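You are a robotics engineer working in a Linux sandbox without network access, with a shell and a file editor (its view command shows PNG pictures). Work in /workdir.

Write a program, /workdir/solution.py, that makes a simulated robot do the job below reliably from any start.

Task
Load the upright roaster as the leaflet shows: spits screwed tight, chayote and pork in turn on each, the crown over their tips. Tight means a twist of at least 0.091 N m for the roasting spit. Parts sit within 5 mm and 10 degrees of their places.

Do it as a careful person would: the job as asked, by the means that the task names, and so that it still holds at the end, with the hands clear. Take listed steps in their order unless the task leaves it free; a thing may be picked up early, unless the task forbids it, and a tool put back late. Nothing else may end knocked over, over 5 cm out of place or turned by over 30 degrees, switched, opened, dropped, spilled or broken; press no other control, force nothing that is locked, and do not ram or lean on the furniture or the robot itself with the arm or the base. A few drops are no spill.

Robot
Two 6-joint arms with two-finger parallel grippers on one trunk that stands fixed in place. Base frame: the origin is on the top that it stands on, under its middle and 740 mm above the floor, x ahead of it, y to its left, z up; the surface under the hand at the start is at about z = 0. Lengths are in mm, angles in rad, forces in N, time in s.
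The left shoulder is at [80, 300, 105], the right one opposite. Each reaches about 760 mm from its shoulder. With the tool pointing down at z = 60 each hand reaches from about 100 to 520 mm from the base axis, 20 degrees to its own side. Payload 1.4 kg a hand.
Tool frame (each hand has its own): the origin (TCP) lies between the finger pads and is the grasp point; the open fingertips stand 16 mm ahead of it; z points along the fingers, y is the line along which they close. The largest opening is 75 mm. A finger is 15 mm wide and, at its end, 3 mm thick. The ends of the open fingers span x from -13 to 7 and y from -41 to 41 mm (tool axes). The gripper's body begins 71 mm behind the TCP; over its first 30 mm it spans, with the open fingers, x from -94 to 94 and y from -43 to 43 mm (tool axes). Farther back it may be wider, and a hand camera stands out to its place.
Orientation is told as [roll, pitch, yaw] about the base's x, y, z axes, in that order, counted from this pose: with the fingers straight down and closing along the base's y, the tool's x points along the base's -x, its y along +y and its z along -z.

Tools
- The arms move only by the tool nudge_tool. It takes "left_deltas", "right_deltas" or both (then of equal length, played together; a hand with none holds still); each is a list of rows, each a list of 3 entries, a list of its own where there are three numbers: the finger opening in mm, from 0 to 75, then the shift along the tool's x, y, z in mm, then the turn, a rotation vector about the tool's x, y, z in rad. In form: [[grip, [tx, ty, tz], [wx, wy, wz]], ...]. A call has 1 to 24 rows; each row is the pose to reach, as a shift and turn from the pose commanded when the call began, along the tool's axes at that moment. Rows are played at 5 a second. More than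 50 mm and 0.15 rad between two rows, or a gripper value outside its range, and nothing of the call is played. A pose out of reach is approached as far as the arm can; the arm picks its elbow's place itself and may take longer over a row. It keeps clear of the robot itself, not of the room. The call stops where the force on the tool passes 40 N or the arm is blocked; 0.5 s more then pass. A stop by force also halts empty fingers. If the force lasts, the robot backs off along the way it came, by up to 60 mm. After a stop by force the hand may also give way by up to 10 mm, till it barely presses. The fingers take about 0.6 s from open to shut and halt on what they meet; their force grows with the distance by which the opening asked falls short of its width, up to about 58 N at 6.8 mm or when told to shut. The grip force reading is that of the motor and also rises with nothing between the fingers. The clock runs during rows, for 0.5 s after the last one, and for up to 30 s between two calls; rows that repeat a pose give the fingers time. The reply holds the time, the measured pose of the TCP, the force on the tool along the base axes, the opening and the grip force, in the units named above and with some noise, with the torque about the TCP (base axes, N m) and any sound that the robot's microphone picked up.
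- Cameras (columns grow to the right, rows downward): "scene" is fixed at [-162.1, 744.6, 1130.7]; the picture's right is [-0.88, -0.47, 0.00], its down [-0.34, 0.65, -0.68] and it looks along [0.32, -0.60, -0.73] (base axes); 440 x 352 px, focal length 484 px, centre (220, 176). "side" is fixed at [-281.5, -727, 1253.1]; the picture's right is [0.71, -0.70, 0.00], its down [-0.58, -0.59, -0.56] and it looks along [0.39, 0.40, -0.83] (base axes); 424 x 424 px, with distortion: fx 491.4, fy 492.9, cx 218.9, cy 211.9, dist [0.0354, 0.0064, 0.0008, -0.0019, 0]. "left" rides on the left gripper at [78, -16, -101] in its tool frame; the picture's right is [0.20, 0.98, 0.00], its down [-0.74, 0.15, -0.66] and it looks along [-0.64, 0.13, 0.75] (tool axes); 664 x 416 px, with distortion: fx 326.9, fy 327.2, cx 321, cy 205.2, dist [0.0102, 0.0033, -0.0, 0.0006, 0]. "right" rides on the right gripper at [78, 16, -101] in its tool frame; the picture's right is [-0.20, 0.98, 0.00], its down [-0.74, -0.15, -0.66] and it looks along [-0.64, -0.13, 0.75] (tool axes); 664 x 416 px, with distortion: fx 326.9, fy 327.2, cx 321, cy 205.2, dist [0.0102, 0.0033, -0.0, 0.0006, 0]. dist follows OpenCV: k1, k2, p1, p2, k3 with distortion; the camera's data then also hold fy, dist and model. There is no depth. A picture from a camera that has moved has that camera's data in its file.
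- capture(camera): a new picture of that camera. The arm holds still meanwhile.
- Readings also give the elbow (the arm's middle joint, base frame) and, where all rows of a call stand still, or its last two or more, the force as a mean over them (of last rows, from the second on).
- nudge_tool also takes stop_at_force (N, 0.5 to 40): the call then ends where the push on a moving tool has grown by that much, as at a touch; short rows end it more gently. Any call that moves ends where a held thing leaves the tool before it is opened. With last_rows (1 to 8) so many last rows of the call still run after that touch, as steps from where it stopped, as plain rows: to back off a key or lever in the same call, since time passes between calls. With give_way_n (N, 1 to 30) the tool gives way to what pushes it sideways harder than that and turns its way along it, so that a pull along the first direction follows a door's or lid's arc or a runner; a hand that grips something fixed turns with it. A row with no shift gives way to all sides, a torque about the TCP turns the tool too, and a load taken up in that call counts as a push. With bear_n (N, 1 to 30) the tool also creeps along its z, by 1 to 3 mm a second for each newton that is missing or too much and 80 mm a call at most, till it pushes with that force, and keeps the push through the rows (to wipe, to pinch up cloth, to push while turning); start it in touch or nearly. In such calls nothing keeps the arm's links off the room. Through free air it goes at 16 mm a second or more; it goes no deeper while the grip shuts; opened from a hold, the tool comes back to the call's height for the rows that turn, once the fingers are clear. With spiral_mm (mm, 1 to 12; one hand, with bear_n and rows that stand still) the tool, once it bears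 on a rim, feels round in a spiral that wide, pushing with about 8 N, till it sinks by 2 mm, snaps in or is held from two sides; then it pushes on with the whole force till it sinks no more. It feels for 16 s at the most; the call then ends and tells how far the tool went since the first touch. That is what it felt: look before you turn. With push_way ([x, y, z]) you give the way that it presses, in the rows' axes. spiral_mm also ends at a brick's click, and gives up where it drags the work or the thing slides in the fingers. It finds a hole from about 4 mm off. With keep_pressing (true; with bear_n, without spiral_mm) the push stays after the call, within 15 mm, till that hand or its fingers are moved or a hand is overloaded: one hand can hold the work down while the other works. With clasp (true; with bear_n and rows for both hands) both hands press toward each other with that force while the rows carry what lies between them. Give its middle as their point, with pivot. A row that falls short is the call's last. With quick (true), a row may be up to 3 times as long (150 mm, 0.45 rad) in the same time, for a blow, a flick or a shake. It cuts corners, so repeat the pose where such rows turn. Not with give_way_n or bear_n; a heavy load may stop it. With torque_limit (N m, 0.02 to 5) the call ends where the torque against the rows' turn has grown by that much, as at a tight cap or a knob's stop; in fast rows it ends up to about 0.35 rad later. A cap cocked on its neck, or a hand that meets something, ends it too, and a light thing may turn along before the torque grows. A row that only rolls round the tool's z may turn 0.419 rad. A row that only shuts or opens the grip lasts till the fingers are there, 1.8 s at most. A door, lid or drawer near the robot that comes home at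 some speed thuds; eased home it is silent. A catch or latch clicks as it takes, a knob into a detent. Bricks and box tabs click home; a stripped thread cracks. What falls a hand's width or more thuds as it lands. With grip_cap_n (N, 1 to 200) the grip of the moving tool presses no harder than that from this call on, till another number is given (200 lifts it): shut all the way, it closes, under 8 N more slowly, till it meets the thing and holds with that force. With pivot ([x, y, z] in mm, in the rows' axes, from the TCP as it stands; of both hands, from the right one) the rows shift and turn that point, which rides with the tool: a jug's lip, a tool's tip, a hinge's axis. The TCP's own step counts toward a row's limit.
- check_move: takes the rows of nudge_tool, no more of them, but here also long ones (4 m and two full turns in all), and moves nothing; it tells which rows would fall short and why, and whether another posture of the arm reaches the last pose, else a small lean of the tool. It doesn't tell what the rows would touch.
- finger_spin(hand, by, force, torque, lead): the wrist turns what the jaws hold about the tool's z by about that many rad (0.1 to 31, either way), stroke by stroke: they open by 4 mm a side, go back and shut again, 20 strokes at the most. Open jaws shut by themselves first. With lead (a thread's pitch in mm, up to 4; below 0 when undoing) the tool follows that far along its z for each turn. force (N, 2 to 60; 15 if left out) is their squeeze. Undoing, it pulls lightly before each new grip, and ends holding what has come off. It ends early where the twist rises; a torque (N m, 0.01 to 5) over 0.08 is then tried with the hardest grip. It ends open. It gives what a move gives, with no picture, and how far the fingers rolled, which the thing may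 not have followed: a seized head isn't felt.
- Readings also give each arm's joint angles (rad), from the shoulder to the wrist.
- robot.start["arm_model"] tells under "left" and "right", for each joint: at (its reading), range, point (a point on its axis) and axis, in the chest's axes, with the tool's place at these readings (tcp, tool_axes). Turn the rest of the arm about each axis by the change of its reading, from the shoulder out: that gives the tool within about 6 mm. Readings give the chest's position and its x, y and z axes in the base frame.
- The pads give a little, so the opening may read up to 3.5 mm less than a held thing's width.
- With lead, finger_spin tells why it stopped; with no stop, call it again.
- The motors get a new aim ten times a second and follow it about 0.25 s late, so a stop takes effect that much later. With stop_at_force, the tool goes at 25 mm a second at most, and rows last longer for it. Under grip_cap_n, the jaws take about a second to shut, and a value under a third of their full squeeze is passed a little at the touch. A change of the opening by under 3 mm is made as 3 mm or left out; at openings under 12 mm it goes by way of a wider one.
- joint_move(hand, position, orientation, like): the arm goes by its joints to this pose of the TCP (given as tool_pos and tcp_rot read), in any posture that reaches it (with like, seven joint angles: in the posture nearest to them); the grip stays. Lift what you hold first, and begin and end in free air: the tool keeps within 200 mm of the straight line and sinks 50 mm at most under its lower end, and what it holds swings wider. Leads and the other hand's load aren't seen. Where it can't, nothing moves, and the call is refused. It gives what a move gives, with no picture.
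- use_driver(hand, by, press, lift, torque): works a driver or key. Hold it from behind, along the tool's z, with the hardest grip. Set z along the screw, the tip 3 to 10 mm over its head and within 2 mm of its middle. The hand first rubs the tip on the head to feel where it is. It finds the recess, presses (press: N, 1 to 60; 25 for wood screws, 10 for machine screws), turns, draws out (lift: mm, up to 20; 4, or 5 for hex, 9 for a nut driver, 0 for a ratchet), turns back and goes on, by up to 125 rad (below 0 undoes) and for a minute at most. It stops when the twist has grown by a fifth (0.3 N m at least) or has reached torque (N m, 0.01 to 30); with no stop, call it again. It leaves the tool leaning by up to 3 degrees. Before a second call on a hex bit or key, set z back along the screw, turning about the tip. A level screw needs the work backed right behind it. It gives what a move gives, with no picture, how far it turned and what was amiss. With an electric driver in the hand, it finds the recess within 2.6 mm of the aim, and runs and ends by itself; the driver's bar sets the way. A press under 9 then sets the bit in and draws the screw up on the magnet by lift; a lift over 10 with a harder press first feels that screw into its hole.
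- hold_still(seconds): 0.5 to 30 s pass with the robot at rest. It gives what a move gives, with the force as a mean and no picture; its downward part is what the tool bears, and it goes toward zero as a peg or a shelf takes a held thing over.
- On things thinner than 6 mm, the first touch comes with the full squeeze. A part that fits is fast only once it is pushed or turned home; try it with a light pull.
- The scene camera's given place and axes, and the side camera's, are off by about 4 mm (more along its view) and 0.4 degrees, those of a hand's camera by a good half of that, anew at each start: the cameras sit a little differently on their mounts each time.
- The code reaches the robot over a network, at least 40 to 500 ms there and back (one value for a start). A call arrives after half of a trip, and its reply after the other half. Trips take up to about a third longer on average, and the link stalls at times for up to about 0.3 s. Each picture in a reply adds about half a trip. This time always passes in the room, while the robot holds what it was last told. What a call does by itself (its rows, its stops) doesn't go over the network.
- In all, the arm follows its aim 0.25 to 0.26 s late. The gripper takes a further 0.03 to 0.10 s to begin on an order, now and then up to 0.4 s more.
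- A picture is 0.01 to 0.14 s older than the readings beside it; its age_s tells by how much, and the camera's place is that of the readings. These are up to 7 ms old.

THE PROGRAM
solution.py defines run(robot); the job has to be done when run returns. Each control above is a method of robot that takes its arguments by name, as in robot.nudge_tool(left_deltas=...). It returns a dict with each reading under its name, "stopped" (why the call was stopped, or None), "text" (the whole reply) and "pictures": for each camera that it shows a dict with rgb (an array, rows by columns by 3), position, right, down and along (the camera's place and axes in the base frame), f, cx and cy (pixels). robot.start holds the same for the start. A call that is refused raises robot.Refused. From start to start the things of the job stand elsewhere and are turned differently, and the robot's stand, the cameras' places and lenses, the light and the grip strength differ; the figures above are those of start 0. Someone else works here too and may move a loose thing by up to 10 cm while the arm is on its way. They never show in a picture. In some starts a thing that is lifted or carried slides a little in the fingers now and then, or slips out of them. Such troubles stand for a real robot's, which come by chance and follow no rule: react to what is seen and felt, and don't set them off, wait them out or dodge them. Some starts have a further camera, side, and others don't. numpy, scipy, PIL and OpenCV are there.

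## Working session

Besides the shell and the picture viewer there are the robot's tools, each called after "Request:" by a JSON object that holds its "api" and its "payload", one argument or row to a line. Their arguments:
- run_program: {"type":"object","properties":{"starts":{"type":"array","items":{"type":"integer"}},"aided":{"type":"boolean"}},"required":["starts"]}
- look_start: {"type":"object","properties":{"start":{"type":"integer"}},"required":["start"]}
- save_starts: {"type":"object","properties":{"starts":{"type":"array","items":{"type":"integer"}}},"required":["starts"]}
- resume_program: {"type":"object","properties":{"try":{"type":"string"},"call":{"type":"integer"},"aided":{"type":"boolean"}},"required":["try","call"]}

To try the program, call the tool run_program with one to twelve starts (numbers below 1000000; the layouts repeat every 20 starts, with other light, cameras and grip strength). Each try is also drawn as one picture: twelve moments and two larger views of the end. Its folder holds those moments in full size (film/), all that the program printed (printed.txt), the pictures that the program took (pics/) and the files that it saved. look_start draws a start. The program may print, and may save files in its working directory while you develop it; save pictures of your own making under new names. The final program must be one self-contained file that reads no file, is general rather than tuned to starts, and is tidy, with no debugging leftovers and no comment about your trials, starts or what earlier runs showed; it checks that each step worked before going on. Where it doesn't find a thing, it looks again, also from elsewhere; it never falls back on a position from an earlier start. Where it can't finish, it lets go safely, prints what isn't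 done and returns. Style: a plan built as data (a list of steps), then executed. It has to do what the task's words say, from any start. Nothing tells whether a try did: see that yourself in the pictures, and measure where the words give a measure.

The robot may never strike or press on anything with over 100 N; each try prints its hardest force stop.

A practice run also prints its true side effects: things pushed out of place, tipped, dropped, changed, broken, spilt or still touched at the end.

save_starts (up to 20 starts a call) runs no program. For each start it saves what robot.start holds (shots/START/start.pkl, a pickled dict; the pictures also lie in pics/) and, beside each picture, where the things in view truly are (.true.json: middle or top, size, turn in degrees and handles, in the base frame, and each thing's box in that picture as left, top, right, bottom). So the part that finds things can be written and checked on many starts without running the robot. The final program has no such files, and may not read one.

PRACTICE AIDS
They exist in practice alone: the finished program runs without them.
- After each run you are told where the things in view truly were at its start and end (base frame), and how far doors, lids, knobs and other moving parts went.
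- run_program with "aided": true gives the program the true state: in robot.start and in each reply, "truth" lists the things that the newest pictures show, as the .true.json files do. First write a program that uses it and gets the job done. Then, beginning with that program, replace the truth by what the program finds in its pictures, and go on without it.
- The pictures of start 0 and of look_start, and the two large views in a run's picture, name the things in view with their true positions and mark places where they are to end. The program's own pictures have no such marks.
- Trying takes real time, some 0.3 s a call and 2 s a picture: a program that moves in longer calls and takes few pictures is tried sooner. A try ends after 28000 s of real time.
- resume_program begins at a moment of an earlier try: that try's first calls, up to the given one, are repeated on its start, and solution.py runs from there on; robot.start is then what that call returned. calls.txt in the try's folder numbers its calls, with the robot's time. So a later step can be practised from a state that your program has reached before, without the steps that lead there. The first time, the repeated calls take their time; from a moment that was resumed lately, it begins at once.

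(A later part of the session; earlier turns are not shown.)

View /tmp/m108.png

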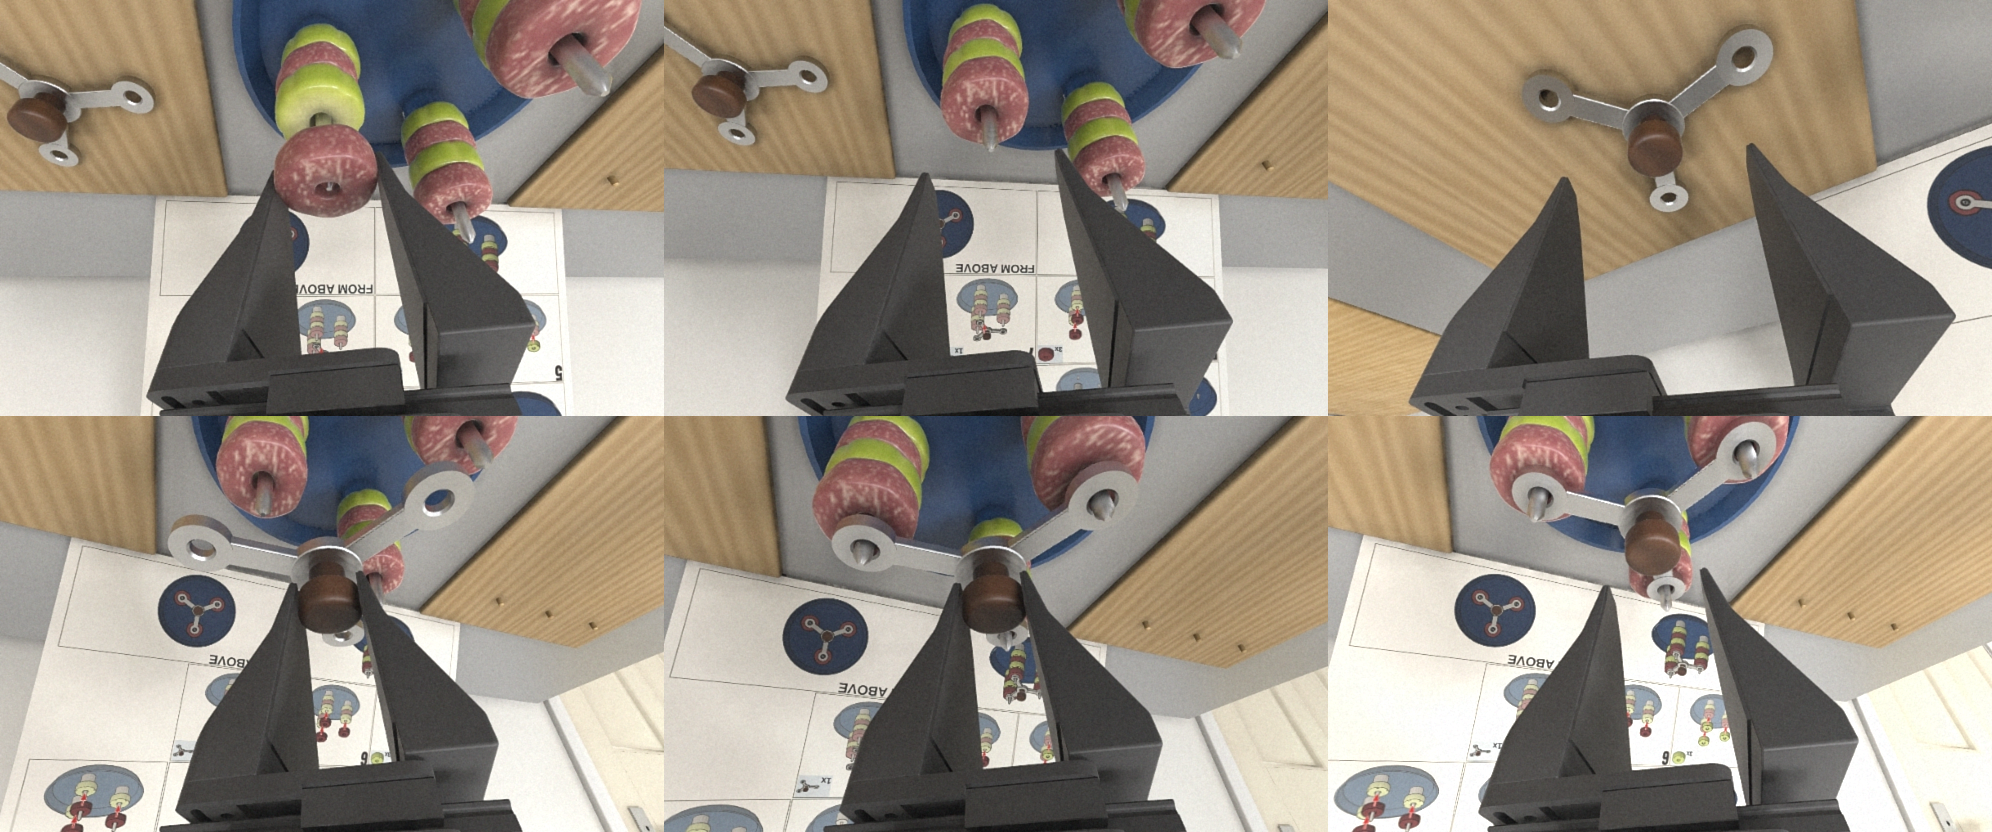

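```bash
cd /workdir; sed -n 1,560p solution.py
```

```text
"""Load the upright roaster: three spits, four layers of rounds, the crown."""
import contextlib
import copy
import itertools
import operator
from functools import cached_property, lru_cache

import cv2
import numpy as np
from scipy import ndimage
from scipy.spatial import ConvexHull

# ---------------------------------------------------------------- the parts (mm)
FOOT_R, RIM_Z, FLOOR_Z = 98.0, 22.0, 8.0
STUD_CIRCLE, STUD_R, STUD_H = 52.0, 3.0, 12.0
NUT_R, NUT_H, ROD_R, SPIT_L = 14.0, 22.0, 3.0, 112.0
ROUND_R, ROUND_H, HOLE_R = 20.0, 17.0, 5.0
CROWN_H, KNOB_R, KNOB_Z = 6.5, 12.0, 30.0
BOARD_Z, TABLE_HALF = 10.0, 555.0
MIDDLE = 3  # the crown's place, after those on the studs 0, 1 and 2
TWIST = 0.2  # N m, well over the 0.091 that counts as tight

# ---------------------------------------------------------------- the robot
HANDS = ("left", "right")
JOINTS = [0, 1, 3, 4, 5, 6]
TIP_Z, OPEN = 16.0, 75.0
DOWN = np.diag([-1.0, 1.0, -1.0])
X, Y, Z = np.eye(3)
PAD, PINCH, NOTHING = 10.0 * Z, 11.0 * Z, np.zeros((0, 4))
DEG = np.pi / 180
STROKE_PACE = 6.7  # degrees a row


class Trouble(Exception):
    """A step did not work this time."""


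class NoWay(Trouble):
    """No clear way leads to a posture."""


class Missing(Trouble):
    """A thing is not where it was."""


class Slipped(Trouble):
    """The fingers have lost their hold."""


# ---------------------------------------------------------------- geometry
def norm(v):
    return np.linalg.norm(v, axis=-1)


def unit(v):
    v = np.asarray(v, float)
    return v / np.maximum(norm(v), 1e-12)[..., None]


def skew(v):
    m = np.zeros(v.shape + (3,))
    m[..., 2, 1], m[..., 0, 2], m[..., 1, 0] = v[..., 0], v[..., 1], v[..., 2]
    return m - np.swapaxes(m, -1, -2)


def rot(v):
    """Rotation matrices of rotation vectors."""
    v = np.asarray(v, float)
    a = norm(v)[..., None, None]
    k = skew(unit(v))
    return np.eye(3) + np.sin(a) * k + (1 - np.cos(a)) * (k @ k)


def rotvec(m):
    """Rotation vectors of rotation matrices."""
    v = np.stack([m[..., 2, 1] - m[..., 1, 2], m[..., 0, 2] - m[..., 2, 0], m[..., 1, 0] - m[..., 0, 1]], -1)
    return unit(v) * np.arctan2(norm(v), np.trace(m, axis1=-2, axis2=-1) - 1)[..., None]


def turn_onto(a, b):
    """The least rotation that takes direction a to direction b."""
    c = np.cross(unit(a), unit(b))
    return rot(unit(c) * np.arctan2(norm(c), np.dot(unit(a), unit(b))))


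def orthonormal(m):
    u, _, vt = np.linalg.svd(m)
    return u @ vt


def wrap(a, period=2 * np.pi):
    return (a + period / 2) % period - period / 2


def heading(a):
    a = np.asarray(a, float)
    return np.stack([np.cos(a), np.sin(a), 0 * a], -1)


def bearing(v):
    return np.arctan2(v[..., 1], v[..., 0])


def at_height(p, z):
    return np.array([p[0], p[1], z], float)


def apart(a, b):
    """Distance seen from above."""
    return norm(np.asarray(a)[..., :2] - np.asarray(b)[..., :2])


def circle(centre, radius, axis=Z, n=48):
    return centre + radius * heading(np.arange(n) * 2 * np.pi / n) @ turn_onto(Z, axis).T


def tool_axes(yaw, pitch=0.0, lean=0.0):
    """Fingers down, heading along yaw, swung forward by pitch and to the left by lean."""
    yaw, pitch, lean = (np.asarray(a, float)[..., None] for a in np.broadcast_arrays(yaw, pitch, lean))
    return rot(yaw * Z) @ rot(-pitch * Y) @ rot(lean * X) @ DOWN


# ---------------------------------------------------------------- pictures
class View:
    """A picture with its lens and its camera's place; colours are balanced on the grey table."""

    def __init__(self, picture, gain=None):
        self.raw = np.asarray(picture["rgb"], np.uint8)
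        self.pos = np.array(picture["position"], float)
        self.axes = orthonormal(np.array([picture[k] for k in ("right", "down", "along")], float).T)
        self.focal = np.array([picture["f"], picture.get("fy") or picture["f"]], float)
        self.centre = np.array([picture["cx"], picture["cy"]], float)
        dist = picture.get("dist")
        self.dist = np.zeros(5) if dist is None else np.array(dist, float)
        self.free = np.ones(self.raw.shape[:2], np.uint8)
        self.gain = neutral_gain(self.raw[::4, ::4].reshape(-1, 3)) if gain is None else gain

    def shed(self):
        """Drop the layers made from the picture; they are made again when needed."""
        for name, member in vars(View).items():
            if isinstance(member, cached_property):
                vars(self).pop(name, None)

    @cached_property
    def rgb(self):
        return self.raw * np.float32(self.gain)

    @cached_property
    def grey(self):
        return self.rgb.mean(2)

    @cached_property
    def logs(self):
        return np.log(cv2.GaussianBlur(self.rgb, (0, 0), 0.8) + 8)

    @property
    def red(self):
        return self.logs[..., 0] - self.logs[..., 1]

    @property
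    def blue(self):
        return self.logs[..., 2] - self.logs[..., 1]

    def tensor(self, layers, faint):
        """Edges as doubled-angle normals, of length 1 on a clear edge."""
        gx, gy = (cv2.Sobel(np.dstack(layers), -1, i, 1 - i, scale=1 / 8) for i in (1, 0))
        xx, yy, xy = (np.einsum("ijk,ijk->ij", a, b) for a, b in ((gx, gx), (gy, gy), (gx, gy)))
        level = cv2.dilate(xx + yy, cv2.getStructuringElement(cv2.MORPH_ELLIPSE, (5, 5))) + faint ** 2
        return np.dstack([xx - yy, 2 * xy]) * (self.free / level)[..., None]

    @cached_property
    def all_edges(self):
        return self.tensor([self.logs.mean(2), 1.5 * self.red, self.blue], 0.035)

    @cached_property
    def colour_edges(self):
        return self.tensor([0.2 * self.logs.mean(2), 1.5 * self.red, self.blue], 0.035)

    def distort(self, n):
        k1, k2, p1, p2, k3 = self.dist
        x, y = n[..., 0], n[..., 1]
        r = np.minimum(x * x + y * y, 3.0)
        g = 1 + r * (k1 + r * (k2 + r * k3))
        return np.stack([x * g + 2 * p1 * x * y + p2 * (r + 2 * x * x),
                         y * g + 2 * p2 * x * y + p1 * (r + 2 * y * y)], -1)

    def pixel(self, local):
        """Pixels of points given in the camera's own axes."""
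        n = np.clip(local[..., :2] / np.maximum(local[..., 2:], 1e-3), -9, 9)
        return self.distort(n) * self.focal + self.centre

    def project(self, points):
        return self.pixel((np.asarray(points, float) - self.pos) @ self.axes)

    def ray(self, uv):
        d = n = (np.asarray(uv, float) - self.centre) / self.focal
        for _ in range(4):
            n = n + d - self.distort(n)
        return unit(np.concatenate([n, np.ones(n.shape[:-1] + (1,))], -1)) @ self.axes.T

    def on_plane(self, uv, z):
        d = self.ray(uv)
        return self.pos + d * ((z - self.pos[2]) / np.minimum(d[..., 2:], -1e-3))

    def scale(self, point):
        """Pixels to the millimetre at a point."""
        return self.focal[0] / max((np.asarray(point) - self.pos) @ self.axes[:, 2], 1.0)

    def sample(self, image, uv):
        flat = np.asarray(uv, np.float32).reshape(-1, 2)
        rows = np.pad(flat, ((0, 256 - len(flat) % 256), (0, 0))).reshape(-1, 256, 2)
        out = cv2.remap(image, rows, None, cv2.INTER_LINEAR, borderMode=cv2.BORDER_REPLICATE)
        return out.reshape((-1,) + image.shape[2:])[:len(flat)].reshape(np.shape(uv)[:-1] + image.shape[2:])

    def shows(self, uv, margin=2):
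        """Which pixels lie in the picture and clear of the fingers."""
        size = np.array(self.free.shape[::-1])
        return np.all((uv >= margin) & (uv <= size - 1 - margin), -1) & (self.sample(self.free, uv) > 0)

    def without(self, balls):
        """This picture with what some balls hide struck from it."""
        view = copy.copy(self)
        view.free = self.free.copy()
        for *centre, radius in balls:
            rim = (circle(np.array(centre), radius, unit(centre - self.pos), 16) - self.pos) @ self.axes
            if rim[:, 2].min() > 10:
                cv2.fillConvexPoly(view.free, np.int32(np.round(self.pixel(rim))), 0)
        return view

    def edges(self, image, uv, normals, reach, least):
        """The strongest fall of an image along each normal: its pixel, and whether there is one."""
        s = np.arange(-reach - 2, reach + 2.01, 0.5)
        side = normals[:, ::-1] * [1, -1]
        line = uv[:, None] + normals[:, None] * s[:, None]
        profile = sum(self.sample(image, line + k * side[:, None]) for k in (-1, 0, 1)) / 3
        fall = -2 * ndimage.gaussian_filter1d(profile, 1.5, axis=1, order=1)
        k = 4 + np.argmax(fall[:, 4:-4] * (1 - 0.4 * (s[4:-4] / reach) ** 2), 1)
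        a, b, c = (fall[np.arange(len(k)), k + i] for i in (-1, 0, 1))
        shift = np.clip(0.5 * (a - c) / np.minimum(a - 2 * b + c, -1e-9), -1, 1)
        found = uv + normals * (s[k] + 0.5 * shift)[:, None]
        return found, (b > least) & (b >= np.maximum(a, c)) & self.shows(found) & self.shows(uv)


def neutral_gain(colours):
    """Gains that turn the commonest faint tint into grey."""
    colours = colours[(colours.max(1) < 245) & (colours.min(1) > 30)].astype(float)
    tint = np.log(colours / colours.mean(1, keepdims=True))
    warmth = tint[:, 0] - tint[:, 2]
    levels = np.arange(-0.25, 0.4, 0.02)
    near = np.abs(warmth - levels[:, None]) < 0.06
    return np.exp(-np.median(tint[near[np.argmax(near.sum(1))]], 0)) if near.any() else np.ones(3)


def outward(uv):
    """Unit normals of a closed convex outline."""
    t = np.roll(uv, -1, 0) - np.roll(uv, 1, 0)
    n = unit(t[:, ::-1] * [1, -1])
    return n if np.sum(n * (uv - uv.mean(0))) > 0 else -n


def blobs(mask, least):
    """The connected patches of a mask, largest first."""
    count, labels, stats, _ = cv2.connectedComponentsWithStats(mask.astype(np.uint8))
    order = 1 + np.argsort(-stats[1:count, cv2.CC_STAT_AREA])
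    return [labels == i for i in order if stats[i, cv2.CC_STAT_AREA] >= least]


def opened(mask, size=3):
    return cv2.morphologyEx(mask.astype(np.uint8), cv2.MORPH_OPEN, np.ones((size, size), np.uint8)) > 0


def centroid(mask):
    return np.argwhere(mask).mean(0)[::-1]


def outline(mask):
    contours, _ = cv2.findContours(mask.astype(np.uint8), cv2.RETR_EXTERNAL, cv2.CHAIN_APPROX_NONE)
    return max(contours, key=len)[:, 0].astype(float)


def robust_fit(residuals, x, steps, prior, mean=None, soft=0.7, rounds=6):
    """Gauss-Newton with Cauchy weights and a Gaussian prior; gives the fit, its residuals and information."""
    x, prior = np.array(x, float), 1 / np.asarray(prior, float) ** 2
    mean = np.zeros(len(x)) if mean is None else mean
    for _ in range(rounds):
        r = residuals(x)
        jac = np.stack([(residuals(x + d) - r) / s for d, s in zip(np.diag(steps), steps)], -1)
        weighted = jac.T / (1 + (r / soft) ** 2)
        x -= np.linalg.solve(weighted @ jac + np.diag(prior), weighted @ r + prior * (x - mean))
    return x, residuals(x), weighted @ jac


# ---------------------------------------------------------------- the arms
def slab(*edges):
    """Corners of a convex piece of the hand, from edges (x, z, least y, greatest y) in tool axes."""
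    return np.array([[x, y, z] for x, z, *ys in edges for y in ys], float)


FINGER = (slab((7, 16, 0, 3), (-6, 16, 0, 3), (8, -16, 0, 7), (-43, -16, 0, 7)),
          slab((8, -16, 0, 7), (-43, -16, 0, 7), (9, -54, 0, 26), (9, -68, 0, 26), (-96, -44, 0, 26), (-96, -68, 0, 26)))
SLIDE = slab((8, -60, -48, 48), (-96, -60, -48, 48), (0, -130, -34, 34), (-96, -130, -34, 34))
CAMERA = slab((76, -100, -23, 23), (92, -85, -23, 23), (107, -102, -23, 23), (90, -120, -23, 23))
BRACKET = slab((-15, -104, -14, 14), (-15, -118, -14, 14), (80, -100, -16, 16), (80, -112, -16, 16))
WRIST = slab((-8, -130, -36, 36), (-80, -130, -36, 36), (-8, -270, -36, 36), (-80, -270, -36, 36))
LEAST_REACH = 150.0
HAND_BALLS = np.array([[-10, 0, -20], [-45, -25, -65], [-45, 25, -65], [-44, 0, -110], [20, 0, -110], [80, 0, -105]])


def fingers(gap):
    return [(part + gap / 2 * Y) * [1, side, 1] for side in (-1, 1) for part in FINGER]


@lru_cache(maxsize=None)
def hand_shape(gap, side):
    """The hand's convex pieces as (lowest corner, highest corner, faces), and points on their edges."""
    parts = fingers(gap) + [SLIDE, WRIST] + [part @ rot(side * 11.6 * DEG * Z) for part in (CAMERA, BRACKET)]
    hulls = [(part.min(0), part.max(0), np.unique(ConvexHull(part).equations.round(4), axis=0)) for part in parts]
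    blades = [part[2:4] + t * (part[6:8] - part[2:4]) for part in parts[0:4:2] for t in (0.25, 0.5, 0.75)]
    return hulls, np.concatenate(parts + blades)


class Chain:
    """An arm's kinematics; all methods take whole batches of postures."""

    def __init__(self, model, chest, chest_axes):
        self.at, self.range = np.array(model["at"])[JOINTS], np.array(model["range"])[JOINTS]
        self.points = np.array(model["point"])[JOINTS] @ chest_axes + chest
        self.axes = unit(np.array(model["axis"])[JOINTS] @ chest_axes)
        self.tcp = np.array(model["tcp"]) @ chest_axes + chest
        self.tool = orthonormal((np.array(model["tool_axes"]) @ chest_axes).T)

    @property
    def base(self):
        return self.points[0]

    def bent(self, offsets, tilt, shift, about):
        """This chain with its joints' zeros off and its base tilted, so placed that at one posture its TCP is off by a shift."""
        chain, turn = copy.copy(self), rot([*tilt, 0])
        chain.at, chain.axes, chain.tool = self.at - offsets, self.axes @ turn.T, turn @ self.tool
        chain.range = np.clip(self.range - offsets[:, None], self.range[:, :1], self.range[:, 1:])
        move = self.pose(about)[0] + shift - turn @ self.pose(about + offsets)[0]
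        chain.points, chain.tcp = self.points @ turn.T + move, turn @ self.tcp + move
        return chain

    def links(self, q):
        """TCP, tool axes, and each joint's axis and point."""
        q = np.asarray(q, float)
        turns = rot(self.axes * (q - self.at)[..., None])
        m, t = np.broadcast_to(np.eye(3), q.shape[:-1] + (3, 3)), np.zeros(q.shape[:-1] + (3,))
        axes, points = [], []
        for i in range(6):
            axes.append(m @ self.axes[i])
            points.append(m @ self.points[i] + t)
            m = m @ turns[..., i, :, :]
            t = points[-1] - m @ self.points[i]
        return m @ self.tcp + t, m @ self.tool, np.stack(axes, -2), np.stack(points, -2)

    def pose(self, q):
        return self.links(q)[:2]

    def guess(self, p, axes):
        wrist = p + axes @ (self.tool.T @ (self.points[5] - self.tcp))
        swing = bearing(wrist - self.base)
        q = np.tile([0.0, 0.3, 1.5, 1.0, np.pi / 2, 0.0], swing.shape + (1,))
        q[..., 0] = self.at[0] + np.sign(self.axes[0, 2]) * (swing - bearing(self.points[5] - self.base))
        closing = np.einsum("...ij,...i->...j", rot(swing[..., None] * Z), axes[..., 1])
        q[..., 5] = np.sign(self.axes[5, 2]) * wrap(bearing(closing) - np.pi / 2)
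        return q

    def solve(self, p, axes, q=None):
        """Postures for tool poses, and the slack of each (below 0: out of reach)."""
        shape = np.broadcast_shapes(np.shape(p)[:-1], np.shape(axes)[:-2])
        p, axes = np.broadcast_to(p, shape + (3,)).reshape(-1, 3), np.broadcast_to(axes, shape + (3, 3)).reshape(-1, 3, 3)
        q = self.guess(p, axes) if q is None else np.array(np.broadcast_to(q, shape + (6,))).reshape(-1, 6)
        busy = np.arange(len(q))
        for _ in range(20):
            tcp, now, a, o = self.links(q[busy])
            error = np.concatenate([p[busy] - tcp, 200 * rotvec(axes[busy] @ np.swapaxes(now, 1, 2))], 1)
            jt = np.concatenate([np.cross(a, tcp[:, None] - o), 200 * a], 2)
            step = np.linalg.solve(jt @ np.swapaxes(jt, 1, 2) + 20 * np.eye(6), jt @ error[..., None])[..., 0]
            q[busy] += step / np.maximum(1, np.abs(step).max(1, keepdims=True) / 0.5)
            busy = busy[norm(error) > 0.1]
            if not len(busy):
                break
        slack = self.slack(q)
        slack[busy] = -1.0
        return q.reshape(shape + (6,)), slack.reshape(shape)

    def slack(self, q):
        """About how many radians postures stay from the joints' ends, from full stretch and from the first axis."""
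        _, _, a, o = self.links(q)
        ends = np.minimum(q - self.range[:, 0], self.range[:, 1] - q) - [0, 0, 0.2, 0, 0, 0]
        stretch = norm(np.diff(self.points[1:4], axis=0)).sum() - norm(o[:, 3] - o[:, 1]) - 7
        reach = np.sum(np.cross(a[:, 1], Z) * (o[:, 4] - self.base), 1) - LEAST_REACH
        return np.minimum(ends.min(1), np.minimum(stretch, reach) / 400)


class Arm:
    """One arm. Postures are joint readings; the chain turns them into true poses, the nominal chain into read ones."""

    LAG = np.array([0.05, 0.16, 0.13, 0.46, 0.48, 0.48]) * DEG

    def __init__(self, link, name):
        self.link, self.name = link, name
        self.side = 1 if name == "left" else -1
        start = link.reading
        self.chain = self.nominal = Chain(start["arm_model"][name], np.array(start["chest position"]), np.array(start["chest axes"]))
        self.lens = View(start["pictures"][name])
        self.seat = self.nominal_seat = self.chain.tool.T @ (self.lens.pos - self.chain.tcp), self.chain.tool.T @ self.lens.axes
        self.gain, self.aim, self.sag = None, self.q, np.zeros(6)
        self.opening, self.held, self.shunned = OPEN, None, []
        self.parked = self.chain.solve(at_height(self.chain.base + [130, self.side * 190, 0], 150), tool_axes(self.side * 55 * DEG, 15 * DEG))[0]

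    def read(self, key):
        return np.array(self.link.reading[f"{self.name}_{key}"], float)

    @property
    def q(self):
        roll, pitch, yaw = self.read("tcp_rot")
        axes = rot(yaw * Z) @ rot(pitch * Y) @ rot(roll * X) @ DOWN
        return self.nominal.solve(self.read("tool_pos"), axes, self.read("joint angles")[JOINTS])[0]

    @property
    def gap(self):
        return float(self.read("finger_gap"))

    @property
    def post(self):
        """Balls round the arm's first joint."""
        return balls(at_height(self.chain.base, 0) + np.outer([20, 55, 100], Z), [46.0, 52.0, 48.0])

    @property
    def load(self):
        """Balls round what the hand holds, in tool axes."""
        return NOTHING if self.held is None else self.held.balls()

    @property
    def loaded(self):
        """Whether the fingers still feel what they took."""
        return self.held is not None and abs(self.gap - self.held.width) < 5 and self.read("finger_force") > 1

    def pose(self):
        return self.chain.pose(self.q)

    def posture(self, p, axes, near):
        q, slack = self.chain.solve(p, axes, near)
        if np.min(slack) < -0.013:
            raise Trouble(f"the {self.name} hand doesn't reach there")
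        return q

    def reluctance(self, q):
        """A cost for postures like those in which something has just gone wrong."""
        return sum(8 * np.exp(-(norm(q - bad) / 0.3) ** 2) for bad in self.shunned)

    def body(self, q=None, hand=True):
        """Balls round the arm's links."""
        p, axes, _, joints = self.chain.links(self.q if q is None else q)
        t = np.linspace(0, 1, 7)[:, None]
        links = [joints[..., i, None, :] * (1 - t) + joints[..., i + 1, None, :] * t for i in (1, 2)]
        if hand:
            links += [joints[..., 4:, :], p[..., None, :] + HAND_BALLS @ np.swapaxes(axes, -1, -2)]
        centres = np.concatenate(links, -2)
        return np.concatenate([centres, np.full(centres.shape[:-1] + (1,), 46.0)], -1)

    def camera(self, p, axes):
        """The hand camera's place and axes for a tool pose."""
        return p + axes @ self.seat[0], axes @ self.seat[1]

    def place(self, view):
        """Put a picture of this hand where the calibration says that it was taken."""
        view.tool = self.chain.pose(view.q)
        view.pos, view.axes = self.camera(*view.tool)

    def look(self):
        view = View(self.link.picture(self.name), self.gain)
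        axes = view.axes @ self.nominal_seat[1].T
        view.q = self.nominal.solve(view.pos - axes @ self.nominal_seat[0], axes, self.q)[0]
        view.gap = self.gap
        view.free = self.finger_mask(view.gap)
        self.place(view)
        return view

    def finger_mask(self, gap):
        """1 where the camera sees past its own gripper."""
        free = np.ones(self.lens.raw.shape[:2], np.uint8)
        for part in fingers(gap) + [SLIDE]:
            cv2.fillConvexPoly(free, cv2.convexHull(np.int32(np.round(self.lens.pixel((part - self.seat[0]) @ self.seat[1])))), 0)
        return cv2.erode(free, np.ones((7, 7), np.uint8))

    def rows(self, postures):
        """Postures as shifts and turns from the command; the turns run on past a half turn."""
        (p0, axes0), (p, axes) = self.nominal.pose(self.aim), self.nominal.pose(postures)
        turns = rotvec(axes0.T @ axes)
        for before, turn in zip(turns, turns[1:]):
            turn -= 2 * np.pi * unit(turn) * (norm(turn - before) > np.pi)
        return [[float(self.opening), a.tolist(), b.tolist()] for a, b in zip((p - p0) @ axes0, turns)]

    def check(self, postures):
        return self.link.call("check_move", **{self.name + "_deltas": self.rows(postures)})["text"]

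    def admits(self, q):
        """Whether the robot's guard against meeting itself admits a posture."""
        return "no clear posture" not in self.check(q[None])

    def passes(self, path):
        """Whether that guard lets the arm go along a path."""
        return "would meet" not in self.check(path[np.linspace(0, len(path) - 1, 25).astype(int)[1:]])

    def send(self, rows, **options):
        """Play rows. Tells whether a stop that was asked for ended them early."""
        reply = self.link.call("nudge_tool", **{self.name + "_deltas": rows}, **options)
        why = str(reply["stopped"] or "")
        if "left the tool" in why:
            self.aim = self.q
            raise Slipped(f"the {self.name} hand lost its hold")
        if why or "out of reach" in reply["text"]:
            self.rest()
            if "robot's body" in why or "would meet" in reply["text"]:
                self.shunned.append(self.aim)
                raise NoWay(f"the {self.name} arm came too near the rest of the robot")
            if "asked" not in why:
                raise Trouble(f"the {self.name} hand was stopped: {why or 'out of reach'}")
        return bool(why)

    def play(self, postures, **options):
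        """Send postures as rows. A light hold may be taken for lost while the fingers still feel it; then the rows go on."""
        lo, hi = self.chain.range.T
        postures, alarms = np.clip(postures, lo + 0.003, hi - 0.003), 0
        while len(postures):
            part = postures[:24]
            try:
                if self.send(self.rows(part), **options):
                    return True
                self.aim, postures = part[-1], postures[24:]
            except Slipped:
                alarms += 1
                if alarms > 6 or not self.loaded:
                    raise
                postures = postures[np.argmin(norm(part - self.aim)):]
        if self.held is not None and not self.loaded:
            raise Slipped(f"the {self.held.name} is no longer in the {self.name} hand")
        return False

    def follow(self, postures, step=35.0, **options):
        """Play postures, filled in so that no row is too long."""
        rows = [self.aim]
        for q in postures:
            (p0, p1), (a0, a1) = self.chain.pose(np.array([rows[-1], q]))
            n = max(norm(p1 - p0) / step, norm(rotvec(a0.T @ a1)) / 0.12, np.abs(q - rows[-1]).max() / 0.12, 1)
            while True:
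                line = np.linspace(rows[-1], q, int(np.ceil(n)) + 1)
                p, axes = self.chain.pose(line)
                if norm(np.diff(p, axis=0)).max() < 48 and norm(rotvec(np.swapaxes(axes[:-1], 1, 2) @ axes[1:])).max() < 0.145:
                    break
                n += 1
            rows.extend(line[1:])
        return self.play(rows[1:], **options)

    def trace(self, p, axes, rest=1, **options):
        """Lead the tool through close poses, each joint's aim ahead by what its friction holds back."""
```

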